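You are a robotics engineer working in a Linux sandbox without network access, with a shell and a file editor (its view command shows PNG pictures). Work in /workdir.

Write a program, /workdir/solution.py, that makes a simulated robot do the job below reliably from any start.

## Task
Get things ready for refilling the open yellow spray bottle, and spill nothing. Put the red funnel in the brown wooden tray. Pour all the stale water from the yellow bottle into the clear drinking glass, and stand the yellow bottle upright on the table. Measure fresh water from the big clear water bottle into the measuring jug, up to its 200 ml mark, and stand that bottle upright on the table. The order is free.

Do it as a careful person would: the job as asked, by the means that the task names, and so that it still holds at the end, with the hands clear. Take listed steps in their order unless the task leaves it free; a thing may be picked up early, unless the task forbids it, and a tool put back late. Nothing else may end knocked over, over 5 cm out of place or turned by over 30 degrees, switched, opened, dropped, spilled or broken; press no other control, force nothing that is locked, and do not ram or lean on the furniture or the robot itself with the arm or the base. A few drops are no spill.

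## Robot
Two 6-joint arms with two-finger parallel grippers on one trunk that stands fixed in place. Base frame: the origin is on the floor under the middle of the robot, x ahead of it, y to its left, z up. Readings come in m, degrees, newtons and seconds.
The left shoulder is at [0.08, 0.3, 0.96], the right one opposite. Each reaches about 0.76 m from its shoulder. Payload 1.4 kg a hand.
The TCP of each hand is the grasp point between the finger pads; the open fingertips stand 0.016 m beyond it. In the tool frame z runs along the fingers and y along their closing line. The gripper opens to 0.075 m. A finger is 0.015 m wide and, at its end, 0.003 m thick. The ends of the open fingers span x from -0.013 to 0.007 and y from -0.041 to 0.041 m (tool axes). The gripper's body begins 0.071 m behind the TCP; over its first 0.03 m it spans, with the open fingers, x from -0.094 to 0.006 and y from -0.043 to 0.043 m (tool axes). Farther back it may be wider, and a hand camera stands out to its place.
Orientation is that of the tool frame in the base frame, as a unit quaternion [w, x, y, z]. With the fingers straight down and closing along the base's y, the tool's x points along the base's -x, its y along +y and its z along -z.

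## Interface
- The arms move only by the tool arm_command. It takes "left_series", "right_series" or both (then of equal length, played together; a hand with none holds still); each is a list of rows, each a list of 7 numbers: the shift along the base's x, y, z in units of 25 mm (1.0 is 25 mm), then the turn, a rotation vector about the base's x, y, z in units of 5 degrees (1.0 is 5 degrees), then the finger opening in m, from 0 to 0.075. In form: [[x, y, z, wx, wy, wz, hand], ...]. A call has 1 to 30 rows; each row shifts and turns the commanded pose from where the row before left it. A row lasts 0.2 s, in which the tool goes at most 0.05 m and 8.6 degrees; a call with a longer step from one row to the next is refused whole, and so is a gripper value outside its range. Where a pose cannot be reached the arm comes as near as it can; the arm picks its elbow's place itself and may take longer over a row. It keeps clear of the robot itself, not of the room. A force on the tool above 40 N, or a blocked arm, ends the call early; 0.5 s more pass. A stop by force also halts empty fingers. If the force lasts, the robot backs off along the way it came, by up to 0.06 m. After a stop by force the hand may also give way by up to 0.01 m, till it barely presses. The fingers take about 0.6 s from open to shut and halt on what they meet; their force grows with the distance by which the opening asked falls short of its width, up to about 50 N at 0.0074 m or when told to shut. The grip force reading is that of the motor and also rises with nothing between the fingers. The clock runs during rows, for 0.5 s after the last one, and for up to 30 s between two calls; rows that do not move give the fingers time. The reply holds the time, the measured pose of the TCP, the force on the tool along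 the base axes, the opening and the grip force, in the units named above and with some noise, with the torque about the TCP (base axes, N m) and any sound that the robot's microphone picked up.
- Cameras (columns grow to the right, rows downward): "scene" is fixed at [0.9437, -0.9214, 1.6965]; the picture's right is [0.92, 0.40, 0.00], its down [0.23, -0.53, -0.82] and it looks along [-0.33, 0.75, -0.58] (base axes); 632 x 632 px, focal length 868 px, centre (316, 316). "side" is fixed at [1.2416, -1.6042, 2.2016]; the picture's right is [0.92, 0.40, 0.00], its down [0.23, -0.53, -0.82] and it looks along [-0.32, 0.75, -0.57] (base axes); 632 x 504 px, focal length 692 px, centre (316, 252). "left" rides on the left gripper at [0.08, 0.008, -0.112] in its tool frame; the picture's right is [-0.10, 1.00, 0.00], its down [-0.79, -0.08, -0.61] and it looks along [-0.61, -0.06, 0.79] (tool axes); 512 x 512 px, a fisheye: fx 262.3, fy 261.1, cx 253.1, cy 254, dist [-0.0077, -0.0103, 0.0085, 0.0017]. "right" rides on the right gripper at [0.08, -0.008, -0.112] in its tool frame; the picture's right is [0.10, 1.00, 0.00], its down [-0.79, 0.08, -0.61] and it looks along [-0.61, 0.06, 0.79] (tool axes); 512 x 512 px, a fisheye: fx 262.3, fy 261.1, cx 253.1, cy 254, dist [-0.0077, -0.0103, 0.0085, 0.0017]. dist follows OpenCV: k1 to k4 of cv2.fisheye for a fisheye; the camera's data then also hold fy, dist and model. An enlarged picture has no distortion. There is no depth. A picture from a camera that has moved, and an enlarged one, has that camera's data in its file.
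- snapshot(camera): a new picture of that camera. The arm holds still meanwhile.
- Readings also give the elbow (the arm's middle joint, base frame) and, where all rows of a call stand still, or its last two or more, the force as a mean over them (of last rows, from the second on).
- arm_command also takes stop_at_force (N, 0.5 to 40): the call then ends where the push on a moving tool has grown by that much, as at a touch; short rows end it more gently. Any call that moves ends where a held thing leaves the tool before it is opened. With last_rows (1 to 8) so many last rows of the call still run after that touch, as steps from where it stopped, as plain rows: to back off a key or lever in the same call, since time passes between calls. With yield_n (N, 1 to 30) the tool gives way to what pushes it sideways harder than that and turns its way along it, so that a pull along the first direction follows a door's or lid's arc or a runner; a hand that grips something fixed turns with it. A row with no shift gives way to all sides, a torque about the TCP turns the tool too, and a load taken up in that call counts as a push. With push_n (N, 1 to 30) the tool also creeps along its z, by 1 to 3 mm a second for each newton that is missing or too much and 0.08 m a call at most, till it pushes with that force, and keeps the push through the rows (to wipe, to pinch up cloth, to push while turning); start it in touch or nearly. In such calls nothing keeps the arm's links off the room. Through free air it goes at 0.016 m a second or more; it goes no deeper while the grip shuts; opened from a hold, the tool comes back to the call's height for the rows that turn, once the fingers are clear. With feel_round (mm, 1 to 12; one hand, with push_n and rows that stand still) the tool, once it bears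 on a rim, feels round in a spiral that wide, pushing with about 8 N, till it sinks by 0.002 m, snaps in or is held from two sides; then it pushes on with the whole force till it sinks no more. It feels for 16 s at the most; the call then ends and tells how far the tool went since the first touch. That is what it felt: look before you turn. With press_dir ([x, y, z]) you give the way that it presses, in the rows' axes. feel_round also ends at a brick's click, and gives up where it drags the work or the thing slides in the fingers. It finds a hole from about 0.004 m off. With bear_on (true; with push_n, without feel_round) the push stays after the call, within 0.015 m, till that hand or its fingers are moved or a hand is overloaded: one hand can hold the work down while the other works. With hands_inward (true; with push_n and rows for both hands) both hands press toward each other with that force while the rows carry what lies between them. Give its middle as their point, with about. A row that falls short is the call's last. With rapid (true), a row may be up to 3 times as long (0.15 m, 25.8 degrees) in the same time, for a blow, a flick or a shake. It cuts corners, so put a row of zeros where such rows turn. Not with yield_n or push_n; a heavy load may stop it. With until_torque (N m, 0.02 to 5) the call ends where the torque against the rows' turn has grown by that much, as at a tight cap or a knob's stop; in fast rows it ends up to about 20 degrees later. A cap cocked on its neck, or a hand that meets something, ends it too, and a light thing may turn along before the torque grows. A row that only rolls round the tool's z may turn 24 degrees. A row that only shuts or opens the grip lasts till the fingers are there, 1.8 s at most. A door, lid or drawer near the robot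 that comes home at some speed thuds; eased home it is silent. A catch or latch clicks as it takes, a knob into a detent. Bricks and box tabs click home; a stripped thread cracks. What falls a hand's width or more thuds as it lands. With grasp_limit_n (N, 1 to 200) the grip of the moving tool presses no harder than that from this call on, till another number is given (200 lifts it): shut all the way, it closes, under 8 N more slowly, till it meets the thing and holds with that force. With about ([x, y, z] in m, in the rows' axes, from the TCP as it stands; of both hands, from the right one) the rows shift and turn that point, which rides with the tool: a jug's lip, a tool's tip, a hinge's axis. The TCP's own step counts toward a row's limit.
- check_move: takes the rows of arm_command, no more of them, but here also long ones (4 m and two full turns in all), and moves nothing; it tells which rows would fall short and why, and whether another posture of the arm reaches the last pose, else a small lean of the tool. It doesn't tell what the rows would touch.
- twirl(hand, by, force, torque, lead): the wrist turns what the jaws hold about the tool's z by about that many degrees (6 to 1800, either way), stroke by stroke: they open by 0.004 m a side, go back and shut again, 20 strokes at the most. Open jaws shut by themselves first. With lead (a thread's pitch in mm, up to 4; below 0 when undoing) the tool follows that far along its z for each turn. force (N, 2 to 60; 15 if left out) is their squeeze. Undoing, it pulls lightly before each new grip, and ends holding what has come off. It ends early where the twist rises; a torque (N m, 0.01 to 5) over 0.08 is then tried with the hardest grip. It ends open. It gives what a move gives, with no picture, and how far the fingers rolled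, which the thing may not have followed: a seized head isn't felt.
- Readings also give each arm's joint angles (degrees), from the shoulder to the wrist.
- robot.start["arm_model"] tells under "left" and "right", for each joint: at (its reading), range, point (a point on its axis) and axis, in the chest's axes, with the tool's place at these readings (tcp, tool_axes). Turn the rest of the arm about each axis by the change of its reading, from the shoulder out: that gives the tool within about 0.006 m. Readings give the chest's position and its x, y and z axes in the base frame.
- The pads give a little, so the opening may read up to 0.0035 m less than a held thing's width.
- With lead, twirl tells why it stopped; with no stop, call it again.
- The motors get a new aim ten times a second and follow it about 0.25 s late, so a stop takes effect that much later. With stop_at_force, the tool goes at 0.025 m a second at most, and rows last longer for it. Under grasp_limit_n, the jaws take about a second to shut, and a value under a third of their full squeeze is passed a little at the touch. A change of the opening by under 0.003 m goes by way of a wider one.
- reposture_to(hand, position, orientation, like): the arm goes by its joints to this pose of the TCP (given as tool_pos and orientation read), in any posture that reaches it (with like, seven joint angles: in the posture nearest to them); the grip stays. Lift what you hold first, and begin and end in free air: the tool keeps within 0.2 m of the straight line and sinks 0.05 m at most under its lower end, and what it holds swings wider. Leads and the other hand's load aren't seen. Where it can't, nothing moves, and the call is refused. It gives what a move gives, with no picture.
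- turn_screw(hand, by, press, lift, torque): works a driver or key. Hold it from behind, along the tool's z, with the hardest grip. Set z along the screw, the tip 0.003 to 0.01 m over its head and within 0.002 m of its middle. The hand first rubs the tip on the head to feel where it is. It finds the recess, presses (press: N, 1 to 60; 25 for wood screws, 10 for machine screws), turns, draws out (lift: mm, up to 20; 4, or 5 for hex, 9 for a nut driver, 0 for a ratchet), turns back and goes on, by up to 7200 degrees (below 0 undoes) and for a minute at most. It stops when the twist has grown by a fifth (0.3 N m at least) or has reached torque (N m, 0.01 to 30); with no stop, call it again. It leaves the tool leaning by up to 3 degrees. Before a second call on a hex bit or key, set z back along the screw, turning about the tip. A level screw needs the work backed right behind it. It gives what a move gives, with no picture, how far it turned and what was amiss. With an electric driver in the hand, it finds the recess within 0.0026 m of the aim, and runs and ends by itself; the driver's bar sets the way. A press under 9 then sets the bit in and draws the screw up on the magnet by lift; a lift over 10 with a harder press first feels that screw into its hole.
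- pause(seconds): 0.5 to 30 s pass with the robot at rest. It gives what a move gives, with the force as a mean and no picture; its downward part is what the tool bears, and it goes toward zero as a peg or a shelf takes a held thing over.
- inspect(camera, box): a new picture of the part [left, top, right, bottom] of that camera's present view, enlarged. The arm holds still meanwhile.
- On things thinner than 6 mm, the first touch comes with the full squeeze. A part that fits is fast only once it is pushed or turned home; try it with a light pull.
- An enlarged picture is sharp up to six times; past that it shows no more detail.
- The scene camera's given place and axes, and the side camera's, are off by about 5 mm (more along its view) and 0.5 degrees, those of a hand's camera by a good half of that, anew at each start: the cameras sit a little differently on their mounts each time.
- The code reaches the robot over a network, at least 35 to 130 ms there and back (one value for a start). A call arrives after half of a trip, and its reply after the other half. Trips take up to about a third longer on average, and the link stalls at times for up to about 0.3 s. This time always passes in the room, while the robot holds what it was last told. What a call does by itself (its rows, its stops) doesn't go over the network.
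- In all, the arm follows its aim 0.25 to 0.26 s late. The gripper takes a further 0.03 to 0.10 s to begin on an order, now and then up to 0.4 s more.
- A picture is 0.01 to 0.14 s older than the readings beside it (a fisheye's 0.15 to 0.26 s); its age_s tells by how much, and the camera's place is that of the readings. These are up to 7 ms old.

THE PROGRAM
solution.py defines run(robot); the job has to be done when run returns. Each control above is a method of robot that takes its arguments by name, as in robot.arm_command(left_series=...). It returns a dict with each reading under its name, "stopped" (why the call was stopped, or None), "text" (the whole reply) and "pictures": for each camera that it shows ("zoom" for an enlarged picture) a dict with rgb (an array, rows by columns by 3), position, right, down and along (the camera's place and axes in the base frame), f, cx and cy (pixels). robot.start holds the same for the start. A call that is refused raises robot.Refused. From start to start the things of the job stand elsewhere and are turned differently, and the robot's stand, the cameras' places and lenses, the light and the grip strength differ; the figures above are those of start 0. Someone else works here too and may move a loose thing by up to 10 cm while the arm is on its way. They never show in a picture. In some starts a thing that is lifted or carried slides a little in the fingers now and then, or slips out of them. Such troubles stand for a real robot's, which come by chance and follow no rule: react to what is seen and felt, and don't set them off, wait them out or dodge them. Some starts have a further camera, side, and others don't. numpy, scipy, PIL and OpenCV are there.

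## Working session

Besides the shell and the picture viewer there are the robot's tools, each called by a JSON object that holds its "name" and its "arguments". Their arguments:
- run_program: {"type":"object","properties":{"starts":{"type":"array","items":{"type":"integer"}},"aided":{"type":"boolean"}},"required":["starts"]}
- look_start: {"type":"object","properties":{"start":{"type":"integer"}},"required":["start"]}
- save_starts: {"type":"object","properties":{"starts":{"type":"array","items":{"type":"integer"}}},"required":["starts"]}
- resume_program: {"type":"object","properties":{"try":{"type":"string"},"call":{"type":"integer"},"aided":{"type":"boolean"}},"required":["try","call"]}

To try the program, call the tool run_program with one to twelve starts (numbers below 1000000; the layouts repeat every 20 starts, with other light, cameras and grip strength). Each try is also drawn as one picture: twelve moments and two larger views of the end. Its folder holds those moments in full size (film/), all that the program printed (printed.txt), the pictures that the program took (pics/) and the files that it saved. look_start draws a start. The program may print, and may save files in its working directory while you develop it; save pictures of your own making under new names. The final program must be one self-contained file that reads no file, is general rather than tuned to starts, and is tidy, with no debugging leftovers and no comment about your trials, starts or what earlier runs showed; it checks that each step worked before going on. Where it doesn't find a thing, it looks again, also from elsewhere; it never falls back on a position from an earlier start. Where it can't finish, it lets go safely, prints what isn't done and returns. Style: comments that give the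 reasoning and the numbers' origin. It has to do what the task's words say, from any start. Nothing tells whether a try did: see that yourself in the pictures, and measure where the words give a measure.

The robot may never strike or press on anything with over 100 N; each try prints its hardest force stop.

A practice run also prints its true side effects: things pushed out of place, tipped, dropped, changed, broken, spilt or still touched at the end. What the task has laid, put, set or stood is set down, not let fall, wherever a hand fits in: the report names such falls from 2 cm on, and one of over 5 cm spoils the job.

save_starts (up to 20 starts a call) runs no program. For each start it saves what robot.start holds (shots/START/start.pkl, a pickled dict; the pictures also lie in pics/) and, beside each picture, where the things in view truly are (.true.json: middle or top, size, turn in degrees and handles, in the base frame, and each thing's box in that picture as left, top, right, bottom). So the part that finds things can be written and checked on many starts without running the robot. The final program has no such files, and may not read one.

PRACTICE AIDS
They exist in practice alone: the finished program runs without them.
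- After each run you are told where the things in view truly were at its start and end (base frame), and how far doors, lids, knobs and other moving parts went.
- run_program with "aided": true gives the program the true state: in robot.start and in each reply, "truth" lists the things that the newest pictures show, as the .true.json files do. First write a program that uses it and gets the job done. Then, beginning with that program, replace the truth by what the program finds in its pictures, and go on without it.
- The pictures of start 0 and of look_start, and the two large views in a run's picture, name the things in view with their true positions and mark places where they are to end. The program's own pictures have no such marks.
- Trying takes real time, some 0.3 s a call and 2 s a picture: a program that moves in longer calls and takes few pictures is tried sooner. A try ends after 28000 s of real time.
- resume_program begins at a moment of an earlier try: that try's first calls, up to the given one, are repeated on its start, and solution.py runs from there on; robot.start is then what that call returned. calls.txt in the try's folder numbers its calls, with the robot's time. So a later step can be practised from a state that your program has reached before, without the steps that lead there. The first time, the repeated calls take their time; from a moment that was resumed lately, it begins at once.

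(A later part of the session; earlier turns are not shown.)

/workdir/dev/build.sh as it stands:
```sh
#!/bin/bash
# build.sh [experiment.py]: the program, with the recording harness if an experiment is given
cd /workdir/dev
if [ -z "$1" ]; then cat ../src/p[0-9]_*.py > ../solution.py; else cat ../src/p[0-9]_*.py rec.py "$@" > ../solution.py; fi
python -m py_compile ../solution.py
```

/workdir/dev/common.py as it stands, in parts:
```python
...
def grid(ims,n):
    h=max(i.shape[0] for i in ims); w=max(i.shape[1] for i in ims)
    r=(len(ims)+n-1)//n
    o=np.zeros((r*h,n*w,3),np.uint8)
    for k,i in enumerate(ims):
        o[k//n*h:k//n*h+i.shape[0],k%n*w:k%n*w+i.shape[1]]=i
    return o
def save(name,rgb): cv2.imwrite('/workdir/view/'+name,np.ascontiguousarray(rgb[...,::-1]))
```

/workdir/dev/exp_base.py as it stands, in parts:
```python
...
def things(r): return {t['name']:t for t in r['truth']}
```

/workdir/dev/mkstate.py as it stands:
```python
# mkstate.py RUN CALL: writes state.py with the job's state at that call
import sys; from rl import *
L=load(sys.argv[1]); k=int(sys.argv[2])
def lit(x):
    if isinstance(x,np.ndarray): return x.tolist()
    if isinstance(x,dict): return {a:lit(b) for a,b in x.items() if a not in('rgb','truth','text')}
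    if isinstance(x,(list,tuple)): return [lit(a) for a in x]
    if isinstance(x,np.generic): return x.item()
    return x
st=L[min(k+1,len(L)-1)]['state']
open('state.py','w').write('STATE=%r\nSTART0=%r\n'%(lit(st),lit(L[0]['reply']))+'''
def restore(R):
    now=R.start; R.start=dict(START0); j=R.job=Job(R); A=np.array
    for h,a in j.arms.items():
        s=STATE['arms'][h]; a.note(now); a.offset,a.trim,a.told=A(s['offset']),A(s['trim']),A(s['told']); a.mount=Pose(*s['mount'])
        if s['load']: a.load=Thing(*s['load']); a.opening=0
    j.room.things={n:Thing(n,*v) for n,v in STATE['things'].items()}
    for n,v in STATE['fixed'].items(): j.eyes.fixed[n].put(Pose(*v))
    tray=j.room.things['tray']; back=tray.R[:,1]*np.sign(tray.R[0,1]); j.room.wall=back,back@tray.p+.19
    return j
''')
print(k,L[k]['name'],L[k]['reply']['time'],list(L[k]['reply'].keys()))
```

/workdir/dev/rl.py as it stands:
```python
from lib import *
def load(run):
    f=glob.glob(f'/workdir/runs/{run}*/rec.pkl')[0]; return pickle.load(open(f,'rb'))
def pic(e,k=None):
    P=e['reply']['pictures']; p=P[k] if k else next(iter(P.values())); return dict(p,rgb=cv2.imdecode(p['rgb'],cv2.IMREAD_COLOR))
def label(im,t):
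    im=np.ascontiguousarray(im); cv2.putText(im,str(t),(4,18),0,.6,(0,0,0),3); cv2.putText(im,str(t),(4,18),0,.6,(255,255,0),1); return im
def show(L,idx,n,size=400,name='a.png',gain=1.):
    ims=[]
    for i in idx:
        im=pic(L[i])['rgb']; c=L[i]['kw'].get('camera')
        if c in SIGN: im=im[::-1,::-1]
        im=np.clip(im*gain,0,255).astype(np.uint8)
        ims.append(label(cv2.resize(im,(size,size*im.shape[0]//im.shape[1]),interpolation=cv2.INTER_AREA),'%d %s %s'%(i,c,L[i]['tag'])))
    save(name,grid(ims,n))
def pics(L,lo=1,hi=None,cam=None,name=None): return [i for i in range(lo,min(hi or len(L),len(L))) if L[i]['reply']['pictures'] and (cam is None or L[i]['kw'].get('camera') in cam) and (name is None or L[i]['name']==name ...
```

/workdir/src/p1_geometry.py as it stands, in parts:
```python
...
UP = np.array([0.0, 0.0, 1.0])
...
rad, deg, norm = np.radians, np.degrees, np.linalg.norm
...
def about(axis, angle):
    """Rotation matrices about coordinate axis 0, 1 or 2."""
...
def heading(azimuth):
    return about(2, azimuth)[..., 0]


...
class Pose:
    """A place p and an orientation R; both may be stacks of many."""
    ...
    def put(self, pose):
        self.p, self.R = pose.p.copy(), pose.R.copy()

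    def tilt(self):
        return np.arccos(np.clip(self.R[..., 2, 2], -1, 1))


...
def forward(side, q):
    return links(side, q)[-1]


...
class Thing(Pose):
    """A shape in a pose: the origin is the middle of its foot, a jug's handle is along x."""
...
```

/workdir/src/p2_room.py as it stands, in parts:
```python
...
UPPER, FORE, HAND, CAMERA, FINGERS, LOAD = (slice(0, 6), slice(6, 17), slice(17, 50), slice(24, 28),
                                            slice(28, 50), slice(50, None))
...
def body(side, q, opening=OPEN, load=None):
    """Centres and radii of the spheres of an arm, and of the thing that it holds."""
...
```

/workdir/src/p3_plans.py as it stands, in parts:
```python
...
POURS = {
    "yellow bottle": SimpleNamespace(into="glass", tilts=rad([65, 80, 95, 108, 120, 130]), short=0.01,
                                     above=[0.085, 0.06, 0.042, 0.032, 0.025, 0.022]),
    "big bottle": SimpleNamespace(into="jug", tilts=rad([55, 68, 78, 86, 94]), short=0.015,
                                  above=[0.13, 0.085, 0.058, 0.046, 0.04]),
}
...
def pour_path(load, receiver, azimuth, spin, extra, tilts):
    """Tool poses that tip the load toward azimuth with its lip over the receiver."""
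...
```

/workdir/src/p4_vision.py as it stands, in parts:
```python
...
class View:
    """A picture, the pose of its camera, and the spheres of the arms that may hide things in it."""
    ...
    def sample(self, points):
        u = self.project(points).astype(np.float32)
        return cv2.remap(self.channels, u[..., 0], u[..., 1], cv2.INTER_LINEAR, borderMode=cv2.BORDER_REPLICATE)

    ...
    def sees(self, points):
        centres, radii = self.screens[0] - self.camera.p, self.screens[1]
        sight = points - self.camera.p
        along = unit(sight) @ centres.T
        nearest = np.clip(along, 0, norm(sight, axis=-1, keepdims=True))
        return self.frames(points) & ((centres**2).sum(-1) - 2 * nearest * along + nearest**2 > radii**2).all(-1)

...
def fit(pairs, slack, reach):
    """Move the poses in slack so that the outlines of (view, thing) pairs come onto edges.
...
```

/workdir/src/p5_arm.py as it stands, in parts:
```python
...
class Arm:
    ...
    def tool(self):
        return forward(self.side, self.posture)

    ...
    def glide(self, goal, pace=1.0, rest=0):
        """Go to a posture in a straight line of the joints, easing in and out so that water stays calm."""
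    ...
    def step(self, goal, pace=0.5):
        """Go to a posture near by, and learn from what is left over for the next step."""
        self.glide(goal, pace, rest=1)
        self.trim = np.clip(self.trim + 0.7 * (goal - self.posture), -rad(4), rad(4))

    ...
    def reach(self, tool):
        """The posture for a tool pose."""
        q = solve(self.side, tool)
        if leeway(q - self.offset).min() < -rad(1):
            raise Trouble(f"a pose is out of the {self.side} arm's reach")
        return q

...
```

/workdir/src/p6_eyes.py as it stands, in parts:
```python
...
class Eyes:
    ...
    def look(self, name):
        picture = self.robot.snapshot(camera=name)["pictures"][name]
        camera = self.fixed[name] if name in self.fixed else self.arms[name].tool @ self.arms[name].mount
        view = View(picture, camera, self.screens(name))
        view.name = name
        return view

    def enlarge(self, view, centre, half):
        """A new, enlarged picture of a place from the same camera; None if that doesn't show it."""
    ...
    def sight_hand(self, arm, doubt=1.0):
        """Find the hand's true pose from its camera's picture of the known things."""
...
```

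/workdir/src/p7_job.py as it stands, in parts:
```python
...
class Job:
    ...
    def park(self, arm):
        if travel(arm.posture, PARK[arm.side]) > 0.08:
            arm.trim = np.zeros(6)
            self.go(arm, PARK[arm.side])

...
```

View /workdir/view/a.png

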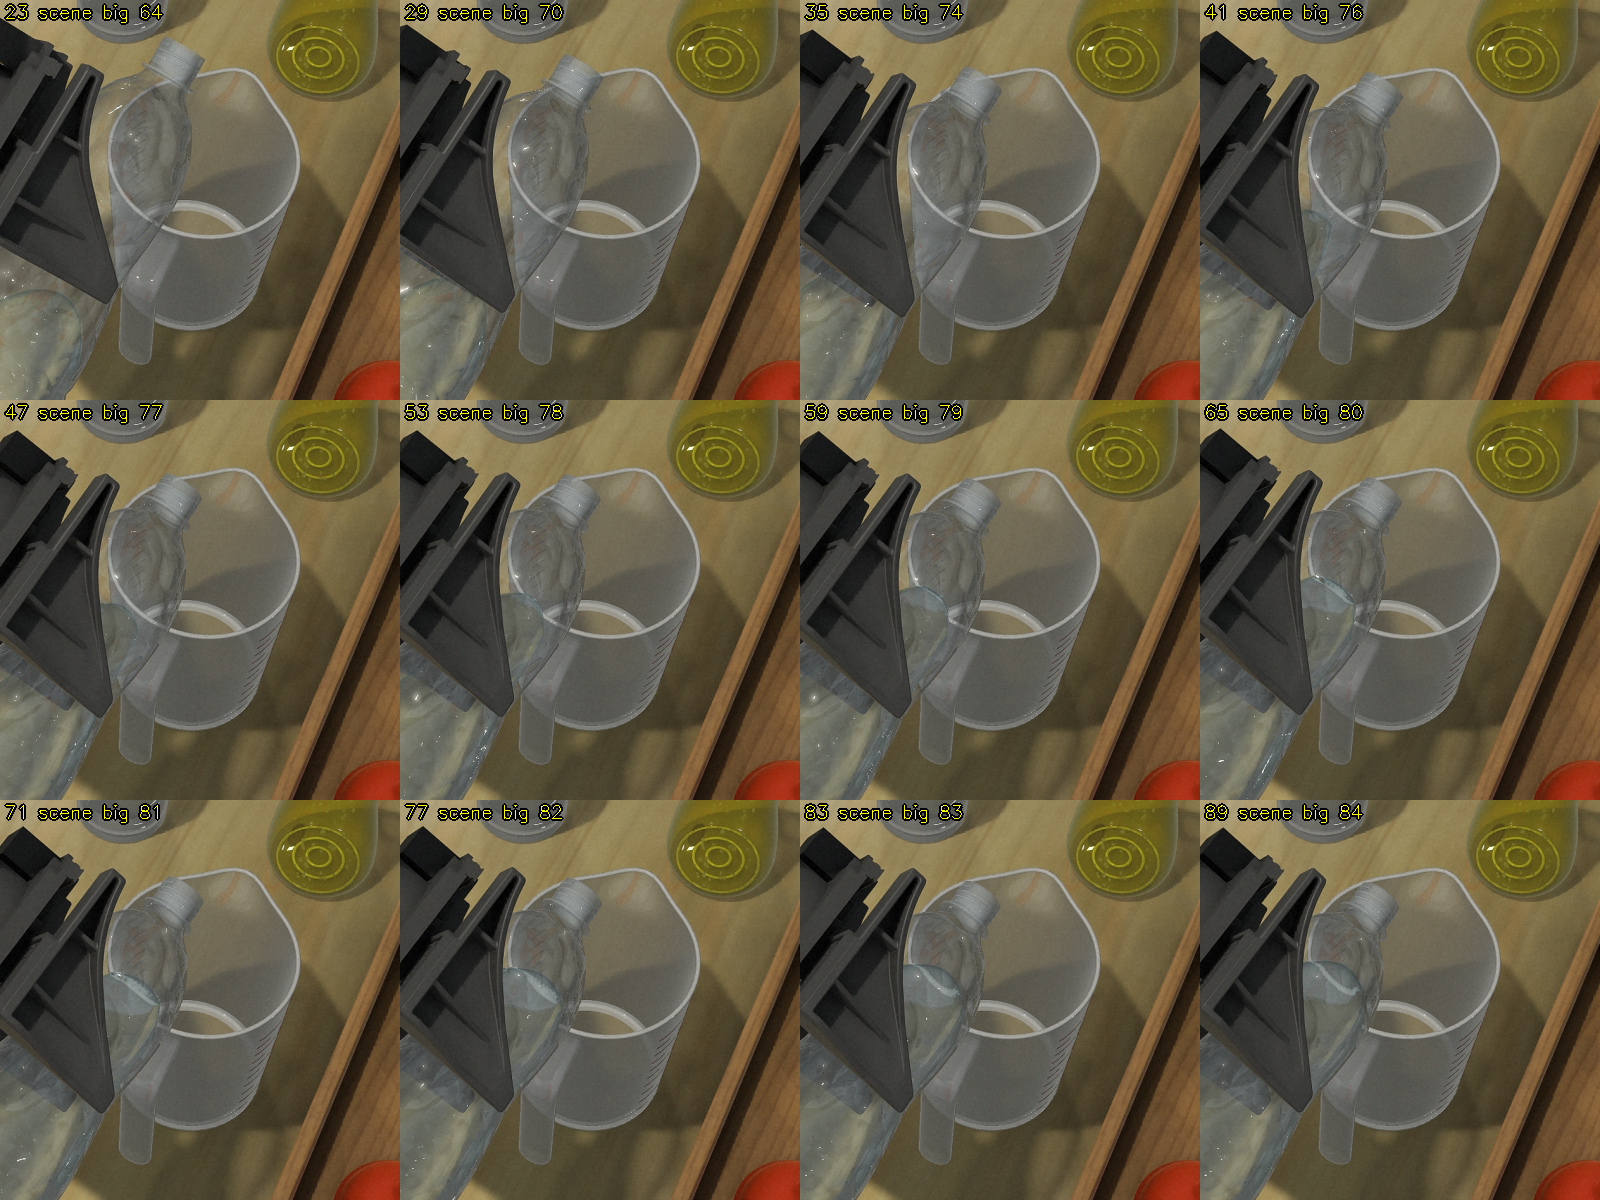

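```bash
cd /workdir/dev; python -c "
from rl import *
L=load('007')
show(L,[1,3,89,90,91,92],3,530)
"
```

```text
(no output)
```

View /workdir/view/a.png

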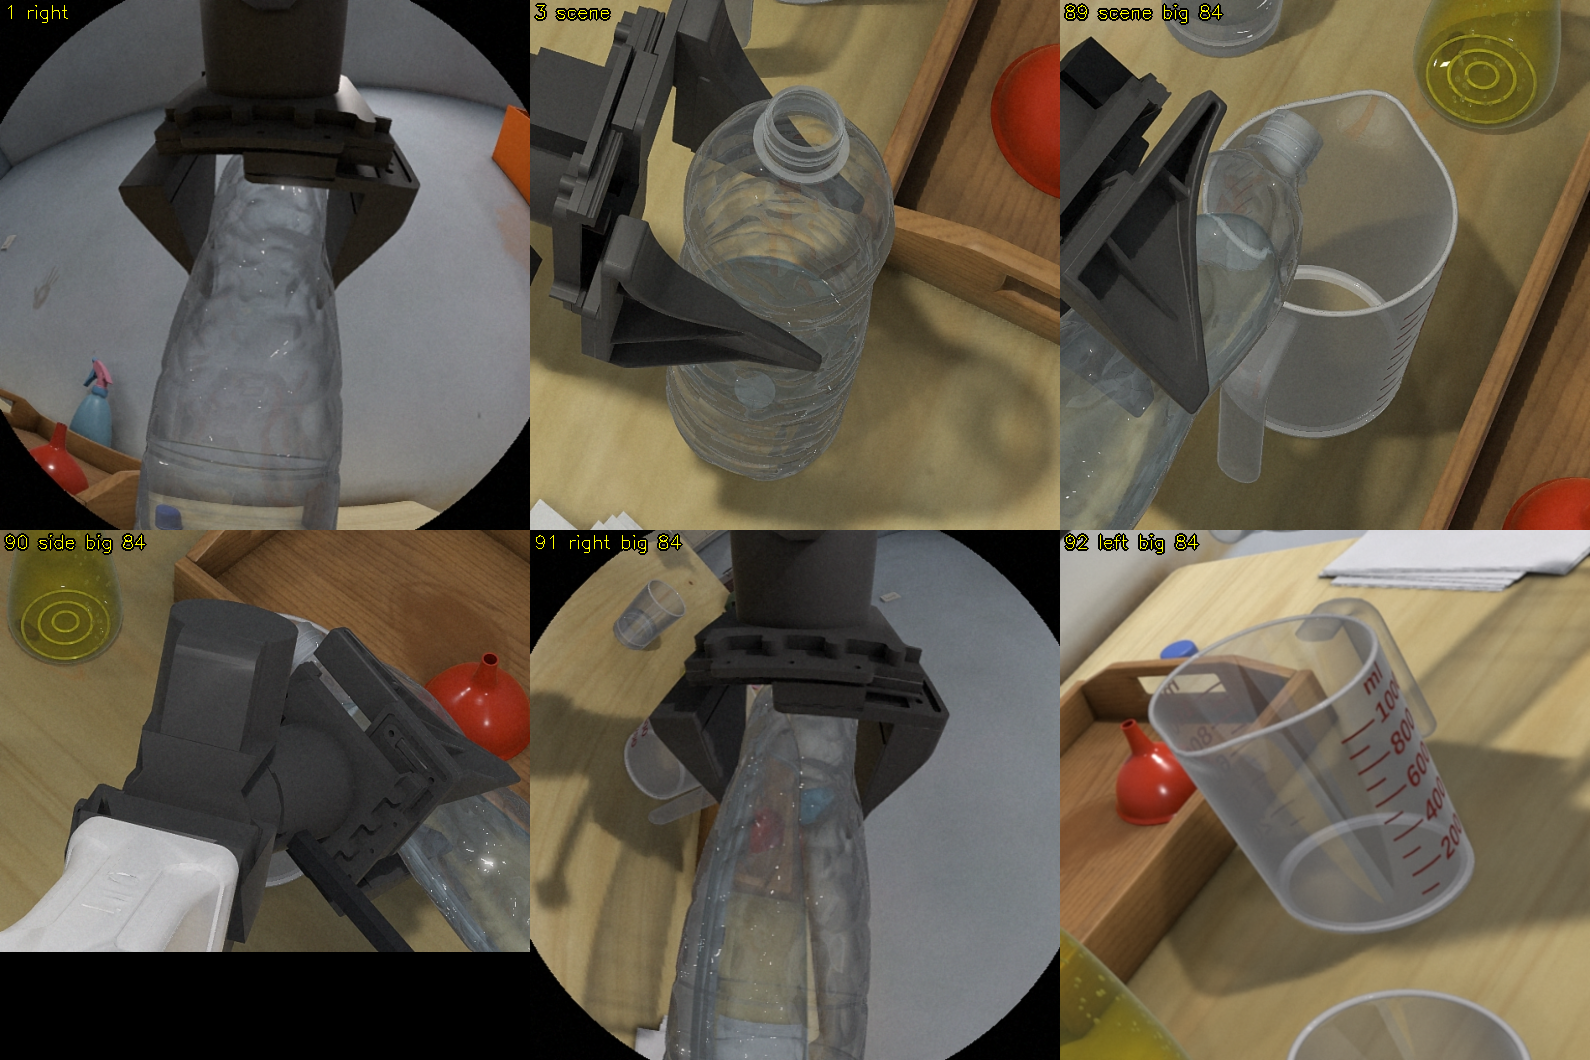

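```bash
cd /workdir/dev; grep -n "" ../runs/007_start5/calls.txt | sed -n '1,3p;180,186p' ; grep -n "28[5-9]\.[0-9] s" ../runs/007_start5/calls.txt; python mkstate.py 007 93
cat > x3.py <<'EOF'
def exp(R):
    j=restore(R); E=j.eyes; n='big bottle'; arm=j.arms['right']; other=j.arms['left']; arm.opening=0
    home=Pose((.608,-.256,.75),about(2,rad(7.5))); style=(rad(82.5),rad(-82.5),.015)
    rec=j.room.things['jug']; pour=POURS[n]
    Q=lambda t:arm.reach(pour_path(arm.load,rec,*style,np.atleast_1d(t)))[0]
    sv=E.look('scene'); ov=E.look('left')
    def shots():
        E.enlarge(sv,rec.p+UP*.09,.13); E.enlarge(ov,rec.p+UP*.1,.14); 
    for t in (85,86,87,88,89,90,91,92,93,94):
        R.tag='%s %d'%(n[:3],t); arm.step(Q(rad(t)),.3); th=arm.tool@arm.load
        print(len(R.log),'tilt',t,'%.1f'%deg(th.tilt()),arm.time,arm.width,R.last[arm.side+'_ft_force'],R.last[arm.side+'_wrist_torque'],R.last['text'][-120:] if 'sound' in R.last['text'] else '')
        shots(); R.pause(seconds=2); shots(); E.look('right')
    R.tag='back'
    for t in pour.tilts[::-1]:
        if t<th.tilt(): arm.glide(Q(t),.7)
    j.put(arm,home); print(len(R.log),'put'); j.park(arm); R.tag='end'
    for v in [E.look(c) for c in E.fixed]+[E.sight_hand(a) for a in j.arms.values()]:
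        for n in ('jug',): t=j.room.things[n]; E.enlarge(v,t.p+UP*.06,.09)
EOF
./build.sh state.py x3.py
```

```text
1:1 3.4 s arm_command
2:2 6.6 s arm_command
3:3 9.2 s arm_command
180:180 213.4 s arm_command
181:181 214.4 s arm_command
182:182 216.7 s arm_command
183:183 217.8 s snapshot
184:184 217.9 s snapshot
185:185 218.1 s inspect
186:186 219.7 s arm_command
269:269 285.1 s pause
270:270 286.1 s arm_command
271:271 286.2 s inspect
272:272 286.3 s inspect
273:273 286.4 s snapshot
274:274 286.5 s inspect
275:275 289.1 s pause
93 pause 289.1 ['stopped', 'text', 'time', 'left_tool_pos', 'left_orientation', 'left_ft_force', 'left_mean force', 'left_wrist_torque', 'left_gripper_width', 'left_gripper_force', 'left_joint angles', 'left_elbow', 'right_tool_pos', 'right_orientation', 'right_ft_force', 'right_mean force', 'right_wrist_torque', 'right_gripper_width', 'right_gripper_force', 'right_joint angles', 'right_elbow', 'chest position', 'chest axes', 'pictures']
```

{"name": "resume_program", "arguments": {"try": "007_start5", "call": 275}}

```text
start 5: the program ran to its end; ended at 289 s after 0 calls; force stops 0; side effects: water bottle tipped; water bottle is still touched; picture: runs/008_start5/film.png
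truly, at the start (base frame, m): funnel middle [0.354, -0.039, 0.782], turned 8.0 degrees; tray top [0.73, -0.01, 0.759], turned -90.0 degrees; yellow spray bottle middle [0.548, 0.186, 0.827], turned 25.0 degrees; tumbler middle [0.394, 0.167, 0.796], turned -79.0 degrees; pine table top [0.578, 0.2, 0.75], turned -90.0 degrees; big water bottle middle [0.609, -0.257, 0.908], turned -155.0 degrees; measuring jug middle [0.53, -0.035, 0.822], turned -90.0 degrees; sponge middle [0.56, 0.4, 0.766]; paper towel middle [0.628, -0.397, 0.755], its own corners [[0.541, -0.333, 0.752], [0.541, -0.333, 0.753], [0.734, -0.376, 0.755], [0.734, -0.376, 0.755]], 54% lying open; paper towel middle [0.629, -0.399, 0.757], its own corners [[0.542, -0.334, 0.754], [0.541, -0.336, 0.755], [0.735, -0.379, 0.757], [0.735, -0.378, 0.756]], 54% lying open; paper towel middle [0.636, -0.383, 0.751], its own corners [[0.576, -0.321, 0.75], [0.576, -0.321, 0.751], [0.72, -0.361, 0.751], [0.72, -0.361, 0.75]], 54% lying open; paper towel middle [0.637, -0.385, 0.752], its own corners [[0.575, -0.323, 0.752], [0.575, -0.324, 0.752], [0.722, -0.363, 0.752], [0.722, -0.363, 0.751]], 55% lying open; paper towel middle [0.642, -0.396, 0.754], its own corners [[0.568, -0.33, 0.754], [0.568, -0.33, 0.755], [0.74, -0.377, 0.754], [0.74, -0.377, 0.753]], 54% lying open; paper towel middle [0.644, -0.394, 0.753], its own corners [[0.572, -0.325, 0.753], [0.572, -0.325, 0.753], [0.742, -0.38, 0.751], [0.742, -0.379, 0.75]], 54% lying open; teaspoon middle [0.555, 0.54, 0.757], turned -82.0 degrees; hand mirror middle [0.69, 0.48, 0.756], turned -86.0 degrees
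truly, at the end (base frame, m): funnel middle [0.697, -0.073, 0.791], turned -68.0 degrees; tray top [0.73, -0.01, 0.759], turned -90.0 degrees; yellow spray bottle middle [0.55, 0.187, 0.827], turned 25.0 degrees; tumbler middle [0.394, 0.167, 0.796], turned -79.0 degrees; pine table top [0.578, 0.2, 0.75], turned -90.0 degrees; big water bottle middle [0.496, -0.198, 0.963], turned 178.0 degrees; measuring jug middle [0.53, -0.035, 0.822], turned -90.0 degrees; paper towel middle [0.636, -0.383, 0.751], its own corners [[0.576, -0.321, 0.75], [0.576, -0.321, 0.751], [0.72, -0.361, 0.751], [0.72, -0.361, 0.75]], 54% lying open; paper towel middle [0.637, -0.385, 0.752], its own corners [[0.575, -0.323, 0.752], [0.575, -0.324, 0.752], [0.722, -0.363, 0.752], [0.722, -0.363, 0.751]], 55% lying open; paper towel middle [0.628, -0.397, 0.755], its own corners [[0.541, -0.333, 0.752], [0.541, -0.333, 0.753], [0.734, -0.376, 0.755], [0.734, -0.376, 0.755]], 54% lying open; paper towel middle [0.629, -0.399, 0.757], its own corners [[0.542, -0.334, 0.754], [0.541, -0.336, 0.755], [0.735, -0.379, 0.757], [0.735, -0.378, 0.756]], 54% lying open; paper towel middle [0.642, -0.396, 0.754], its own corners [[0.568, -0.33, 0.754], [0.568, -0.33, 0.755], [0.74, -0.377, 0.754], [0.74, -0.377, 0.753]], 54% lying open; paper towel middle [0.644, -0.394, 0.753], its own corners [[0.572, -0.325, 0.753], [0.572, -0.325, 0.753], [0.742, -0.38, 0.751], [0.742, -0.379, 0.75]], 54% lying open; wooden tray middle [0.73, -0.01, 0.781], turned -90.0 degrees; bottle cap middle [0.8, -0.25, 0.759], turned -90.0 degrees
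Traceback (most recent call last):
  File "solution.py", line 1216, in run
    try: exp(R)
         ~~~^^^
  File "solution.py", line 1233, in exp
    j=restore(R); E=j.eyes; n='big bottle'; arm=j.arms['right']; other=j.arms['left']; arm.opening=0
  File "solution.py", line 1224, in restore
    now=R.start; R.start=dict(START0); j=R.job=Job(R); A=np.array
                                               ~~~^^^
  File "solution.py", line 1106, in __init__
    self.arms = {side: Arm(robot, side) for side in SIGN}
                       ~~~^^^^^^^^^^^^^
  File "solution.py", line 873, in __init__
    seen = forward(side, self.read).inv() @ camera_pose(robot.start["pictures"][side])
                                                        ~~~~~~~~~~~~~~~~~~~~~~~^^^^^^
KeyError: 'left'
```

```bash
cd /workdir/dev; sed -i "s/lit(L\[0\]\['reply'\])/lit(load(sys.argv[3] if len(sys.argv)>3 else sys.argv[1])[0]['reply'])/" mkstate.py; python mkstate.py 007 93 005 >/dev/null; ./build.sh state.py x3.py; grep -c "'left': {'" state.py
```

```text
2
```

{"name": "resume_program", "arguments": {"try": "007_start5", "call": 275}}

```text
start 5: the program ran to its end; ended at 371 s after 108 calls; force stops 0; side effects: none; picture: runs/009_start5/film.png
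truly, at the start (base frame, m): funnel middle [0.354, -0.039, 0.782], turned 8.0 degrees; tray top [0.73, -0.01, 0.759], turned -90.0 degrees; yellow spray bottle middle [0.548, 0.186, 0.827], turned 25.0 degrees; tumbler middle [0.394, 0.167, 0.796], turned -79.0 degrees; pine table top [0.578, 0.2, 0.75], turned -90.0 degrees; big water bottle middle [0.609, -0.257, 0.908], turned -155.0 degrees; measuring jug middle [0.53, -0.035, 0.822], turned -90.0 degrees; sponge middle [0.56, 0.4, 0.766]; paper towel middle [0.628, -0.397, 0.755], its own corners [[0.541, -0.333, 0.752], [0.541, -0.333, 0.753], [0.734, -0.376, 0.755], [0.734, -0.376, 0.755]], 54% lying open; paper towel middle [0.629, -0.399, 0.757], its own corners [[0.542, -0.334, 0.754], [0.541, -0.336, 0.755], [0.735, -0.379, 0.757], [0.735, -0.378, 0.756]], 54% lying open; paper towel middle [0.636, -0.383, 0.751], its own corners [[0.576, -0.321, 0.75], [0.576, -0.321, 0.751], [0.72, -0.361, 0.751], [0.72, -0.361, 0.75]], 54% lying open; paper towel middle [0.637, -0.385, 0.752], its own corners [[0.575, -0.323, 0.752], [0.575, -0.324, 0.752], [0.722, -0.363, 0.752], [0.722, -0.363, 0.751]], 55% lying open; paper towel middle [0.642, -0.396, 0.754], its own corners [[0.568, -0.33, 0.754], [0.568, -0.33, 0.755], [0.74, -0.377, 0.754], [0.74, -0.377, 0.753]], 54% lying open; paper towel middle [0.644, -0.394, 0.753], its own corners [[0.572, -0.325, 0.753], [0.572, -0.325, 0.753], [0.742, -0.38, 0.751], [0.742, -0.379, 0.75]], 54% lying open; teaspoon middle [0.555, 0.54, 0.757], turned -82.0 degrees; hand mirror middle [0.69, 0.48, 0.756], turned -86.0 degrees
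truly, at the end (base frame, m): funnel middle [0.697, -0.073, 0.791], turned -68.0 degrees; tray top [0.73, -0.01, 0.759], turned -90.0 degrees; yellow spray bottle middle [0.55, 0.187, 0.827], turned 25.0 degrees; tumbler middle [0.394, 0.167, 0.796], turned -79.0 degrees; pine table top [0.578, 0.2, 0.75], turned -90.0 degrees; big water bottle middle [0.597, -0.262, 0.908], turned -133.0 degrees; measuring jug middle [0.53, -0.035, 0.822], turned -90.0 degrees
4 tilt 85 85.4 290.4 0.0591 [-2.7, -2.9, -4.1] [0.4, -0.1, 0.06] 
11 tilt 86 86.2 294.5 0.0591 [-2.3, -2.8, -4.1] [0.37, -0.13, 0.04] 
18 tilt 87 87.2 298.7 0.0591 [-4.5, -4.2, -4.6] [0.33, -0.08, 0.07] 
25 tilt 88 88.1 302.9 0.0589 [0.3, 0.4, -5.0] [0.33, -0.05, 0.02] 
32 tilt 89 89.1 307.0 0.0589 [0.6, 1.6, -4.0] [0.3, -0.1, -0.02] 
39 tilt 90 90.1 311.2 0.0589 [-3.0, -3.4, -4.8] [0.31, -0.11, 0.06] 
46 tilt 91 91.4 315.5 0.0589 [-3.3, -3.7, -4.0] [0.27, -0.06, 0.07] 
53 tilt 92 91.6 319.7 0.0589 [-2.6, -2.5, -3.1] [0.31, -0.07, 0.04] 
60 tilt 93 93.6 323.9 0.0589 [-2.1, -3.1, -3.2] [0.19, 0.03, 0.03] 
67 tilt 94 94.2 328.2 0.0589 [-3.3, -3.2, -2.4] [0.14, -0.01, 0.05] 
99 put
```

```bash
cd /workdir/dev; python -c "
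from rl import *
L=load('009')
I=pics(L,30,75,cam=['left'],name='inspect'); print(I)
show(L,I,4,400)
I=pics(L,30,75,cam=['scene'],name='inspect'); print(I)
show(L,I[-6:],3,530,'b.png')
"
```

```text
[33, 36, 40, 43, 47, 50, 54, 57, 61, 64, 68, 71]
[32, 35, 39, 42, 46, 49, 53, 56, 60, 63, 67, 70]
```

View /workdir/view/a.png

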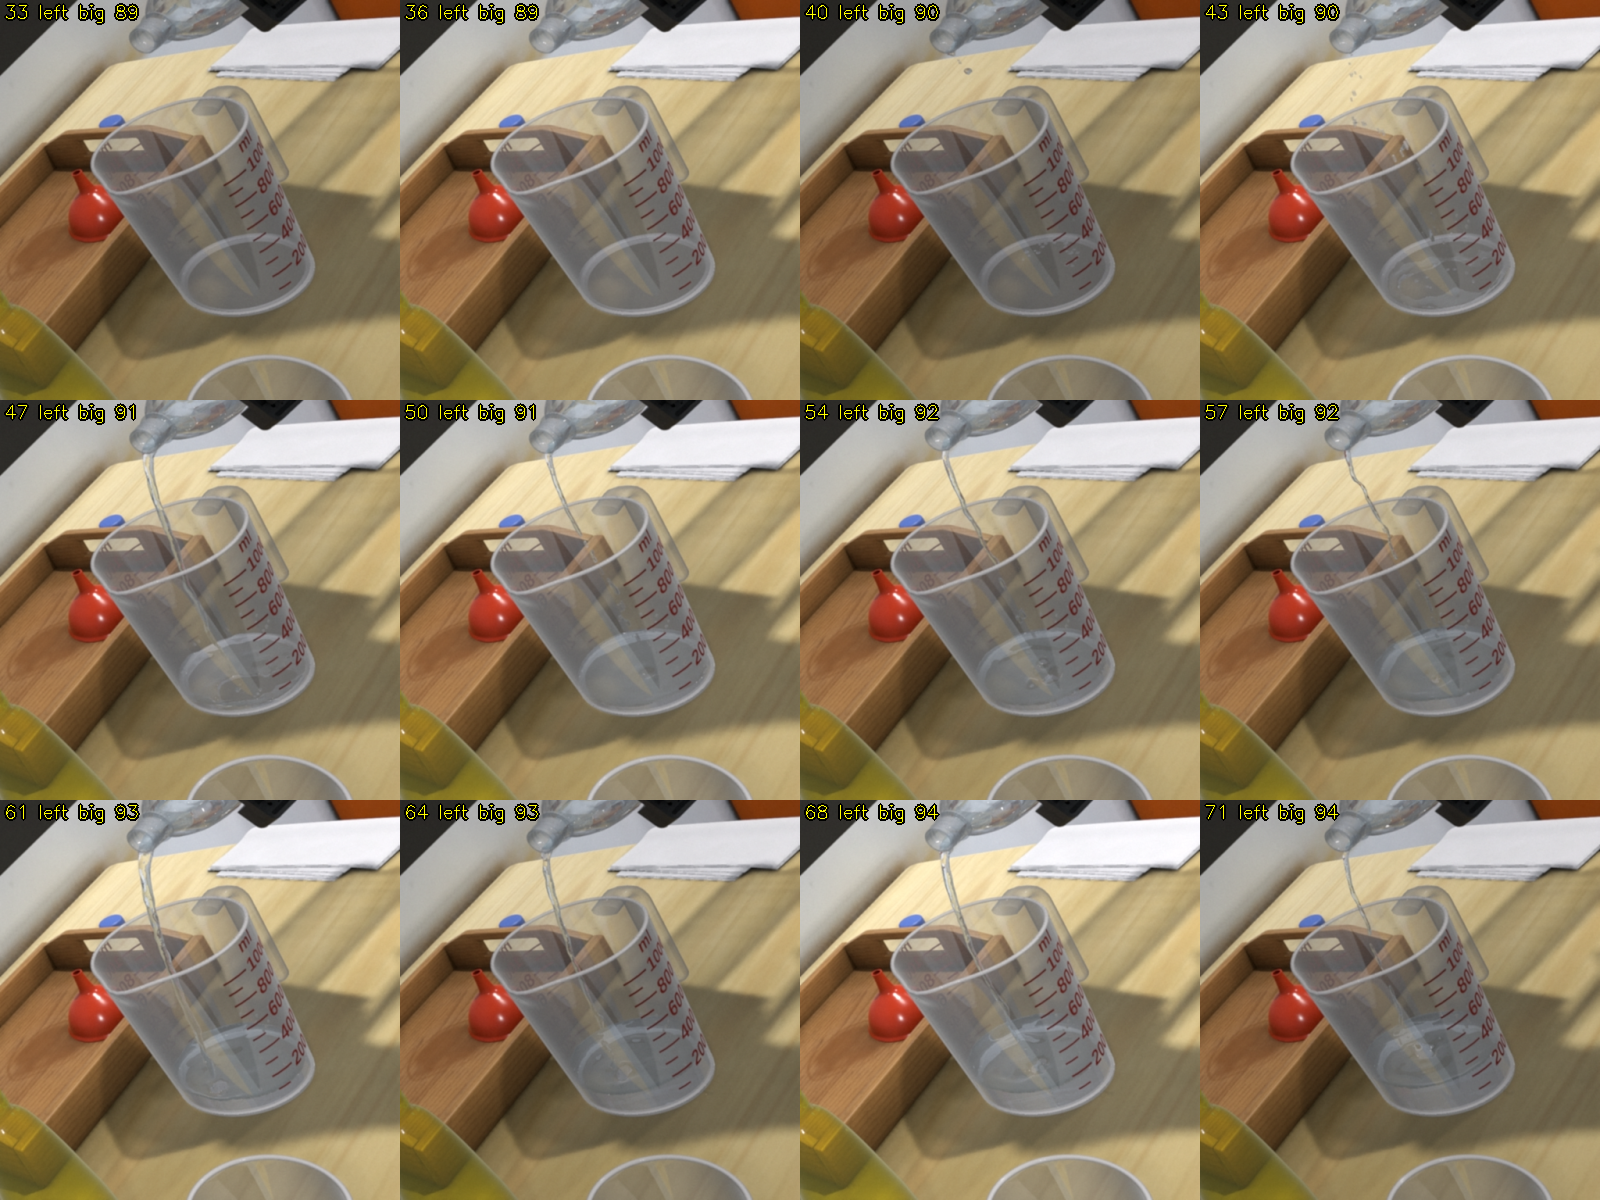

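View /workdir/view/b.png

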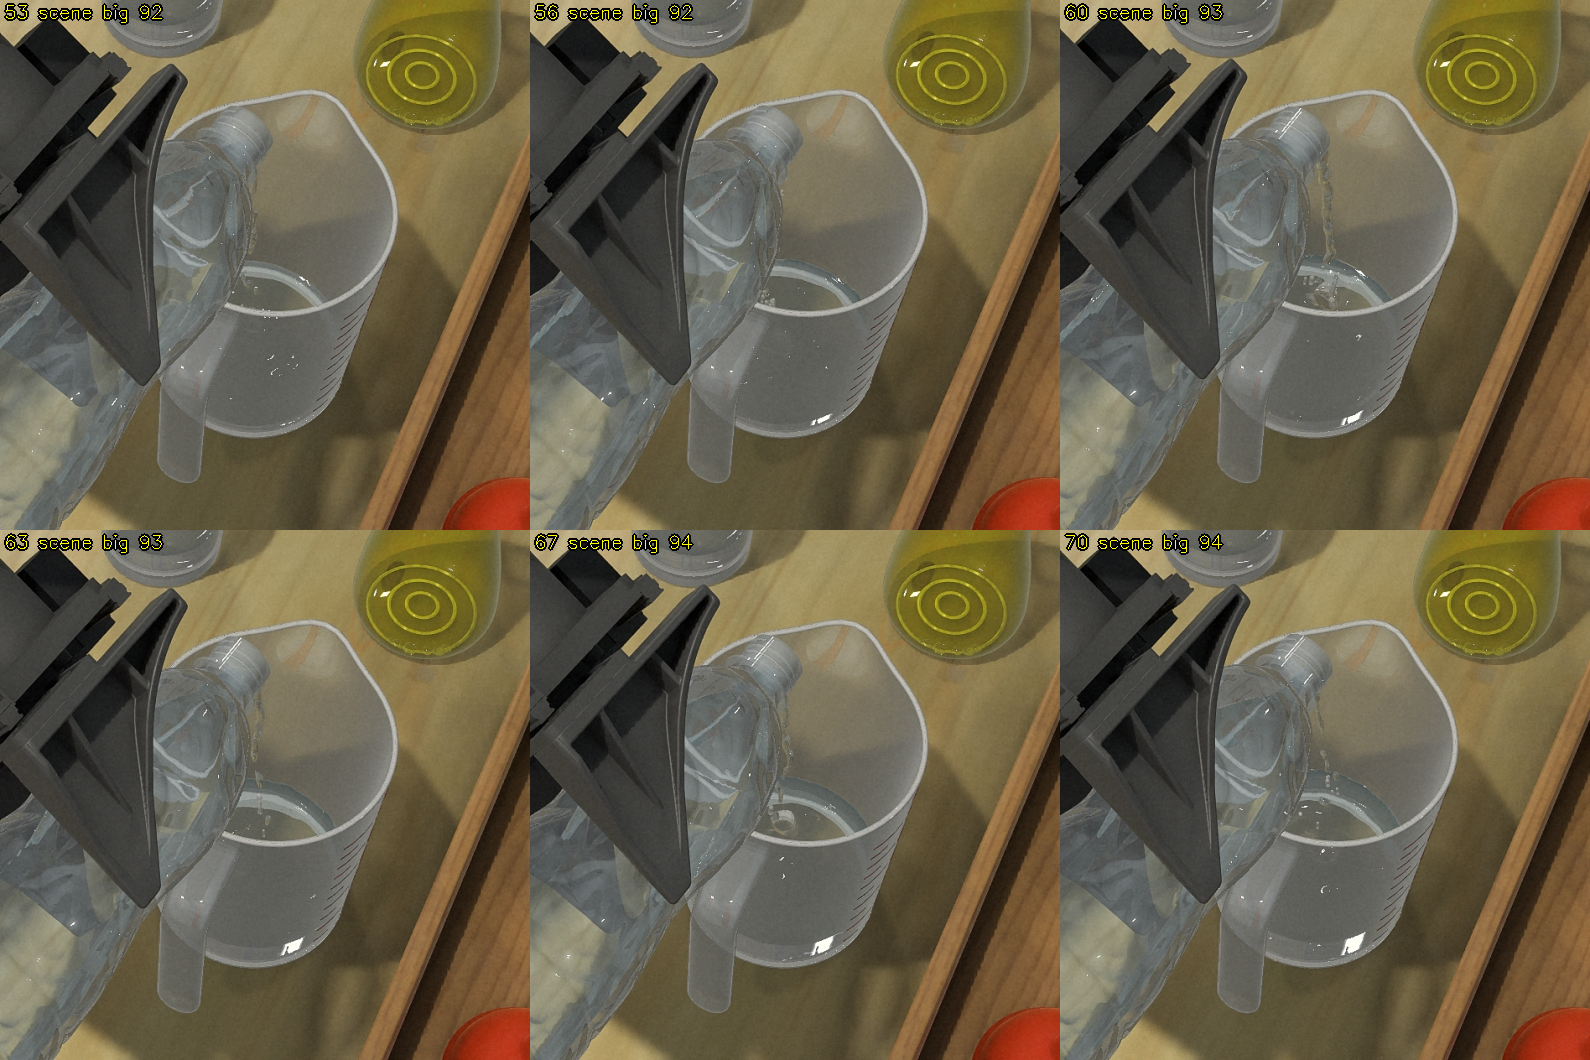

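```bash
cd /workdir/dev; python -c "
from rl import *
L=load('009')
I=pics(L,100,name='inspect'); print(I,[L[i]['kw'] for i in I])
show(L,I,2,632,gain=1.2)
"
```

```text
[105, 106, 107, 108] [{'camera': 'scene', 'box': [323, 350, 443, 469]}, {'camera': 'side', 'box': [309, 253, 400, 344]}, {'camera': 'left', 'box': [72, 178, 132, 252]}, {'camera': 'right', 'box': [364, 172, 427, 249]}]
```

View /workdir/view/a.png

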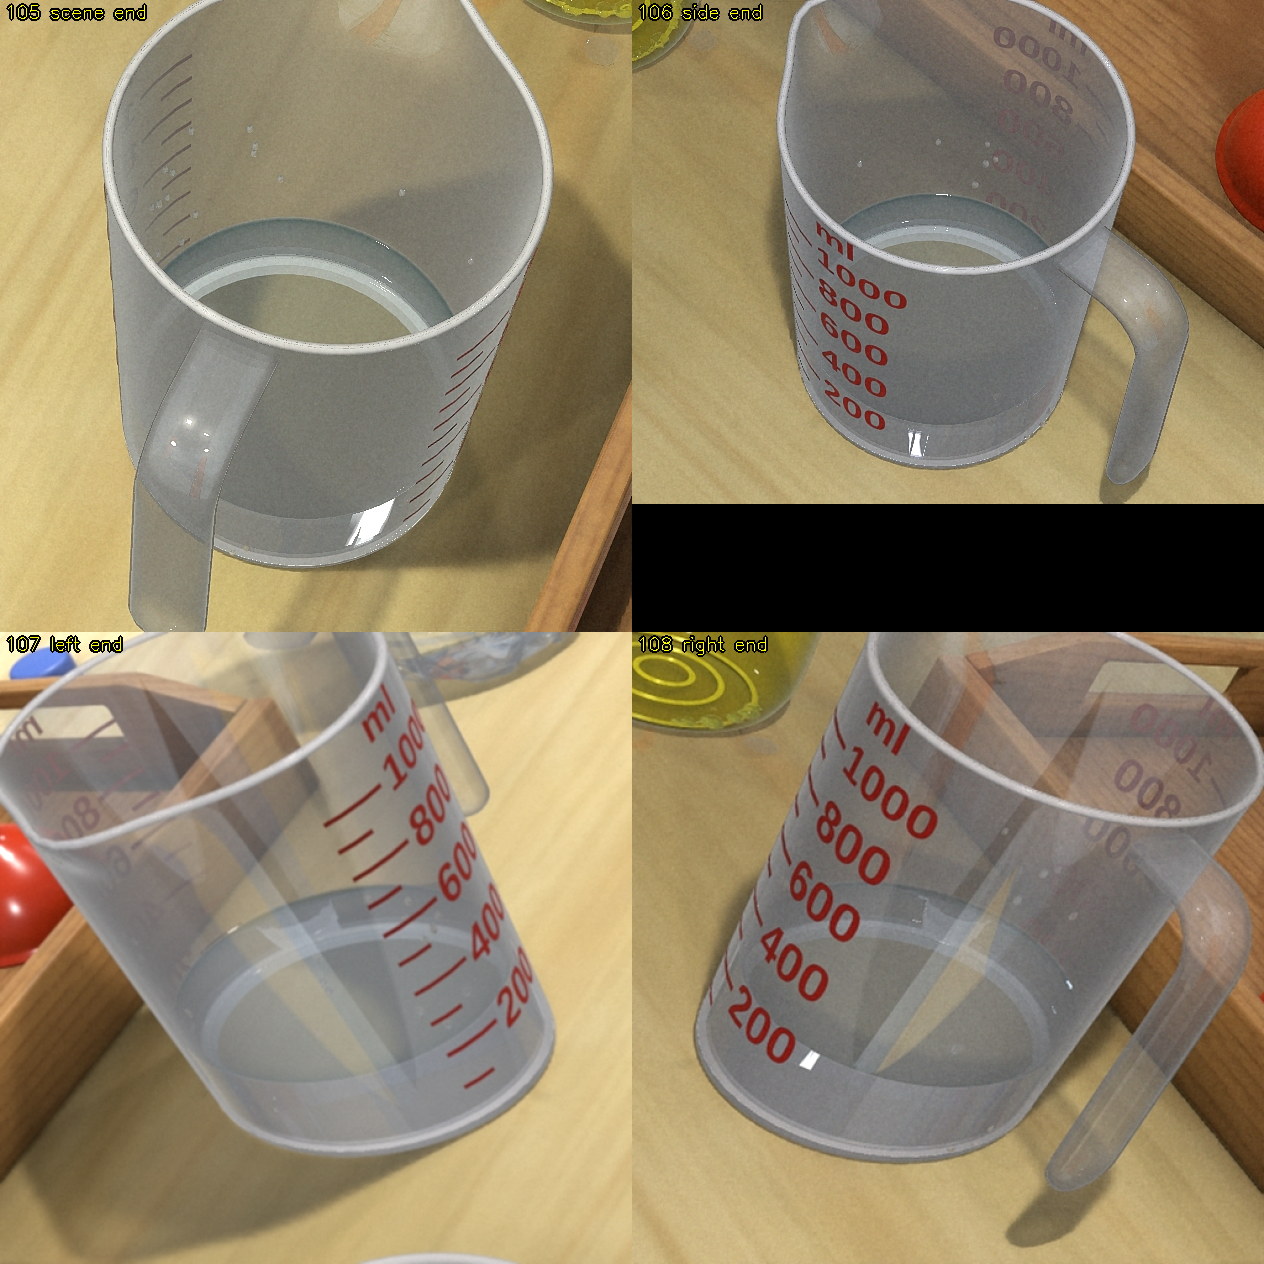

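```bash
cd /workdir/dev; cat >> rl.py <<'EOF'
def view_of(L,i,fresh=True):
    e=L[i]; st=e['state']; c=e['kw']['camera']
    def q(h): a=st['arms'][h]; return np.array(a['read'])+a['offset']
    cam=Pose(*st['fixed'][c]) if c in st['fixed'] else forward(c,q(c))@Pose(*st['arms'][c]['mount'])
    C=[];R=[]
    for h,a in st['arms'].items():
        cc,rr=body(h,q(h),a['width'],a['load'] and Thing(*a['load']))
        k=np.r_[0:CAMERA.start,FINGERS] if h==c else np.r_[0:len(rr)]
        C.append(cc[k]);R.append(rr[k])
    v=View(pic(e),cam,(np.vstack(C),np.concatenate(R))); v.name=c; return v
def things_of(L,i): return {n:Thing(n,*v) for n,v in L[i]['state']['things'].items()}
EOF
cat > lv1.py <<'EOF'
from rl import *
L=load('009'); jug=things_of(L,1)['jug']
Z=np.arange(0,.05,.00025); PH=rad(np.arange(-180,180,1.))
def strip(v):
    az=np.arctan2(*(v.camera.p-jug.p)[1::-1])
    P=jug.p+heading(az+PH)[None]*(.0473+.071*Z)[:,None,None]+UP*Z[:,None,None]
    return v.sample(P), v.sees(P[110])
ims=[]
for ref,idx in ((4,(53,63,70,105)),(5,(54,64,71,107))):
    v=view_of(L,ref); print(L[ref]['kw']); fit([(v,jug)],{v.camera:[.003]*3+[.01]*3},.004); S0,_=strip(v)
    for i in idx:
        v=view_of(L,i); fit([(v,jug)],{v.camera:[.003]*3+[.01]*3},.004); S,seen=strip(v); D=S-S0
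        row=[np.clip(128+(S[...,0]-S[...,0].mean())*300,0,255),np.clip(128+(S[...,1]-S[...,1].mean())*600,0,255),np.clip(128+D[...,0]*400,0,255),np.clip(128+D[...,1]*800,0,255)]
        for r in row:
            r=np.repeat(r[::-1,:,None],3,2).astype(np.uint8); r[:4,~seen]=(255,0,0); ims.append(label(r,i))
save('a.png',grid(ims,4))
EOF
python lv1.py
```

```text
{'camera': 'scene', 'box': [295, 311, 472, 488]}
{'camera': 'left', 'box': [65, 167, 159, 287]}
```

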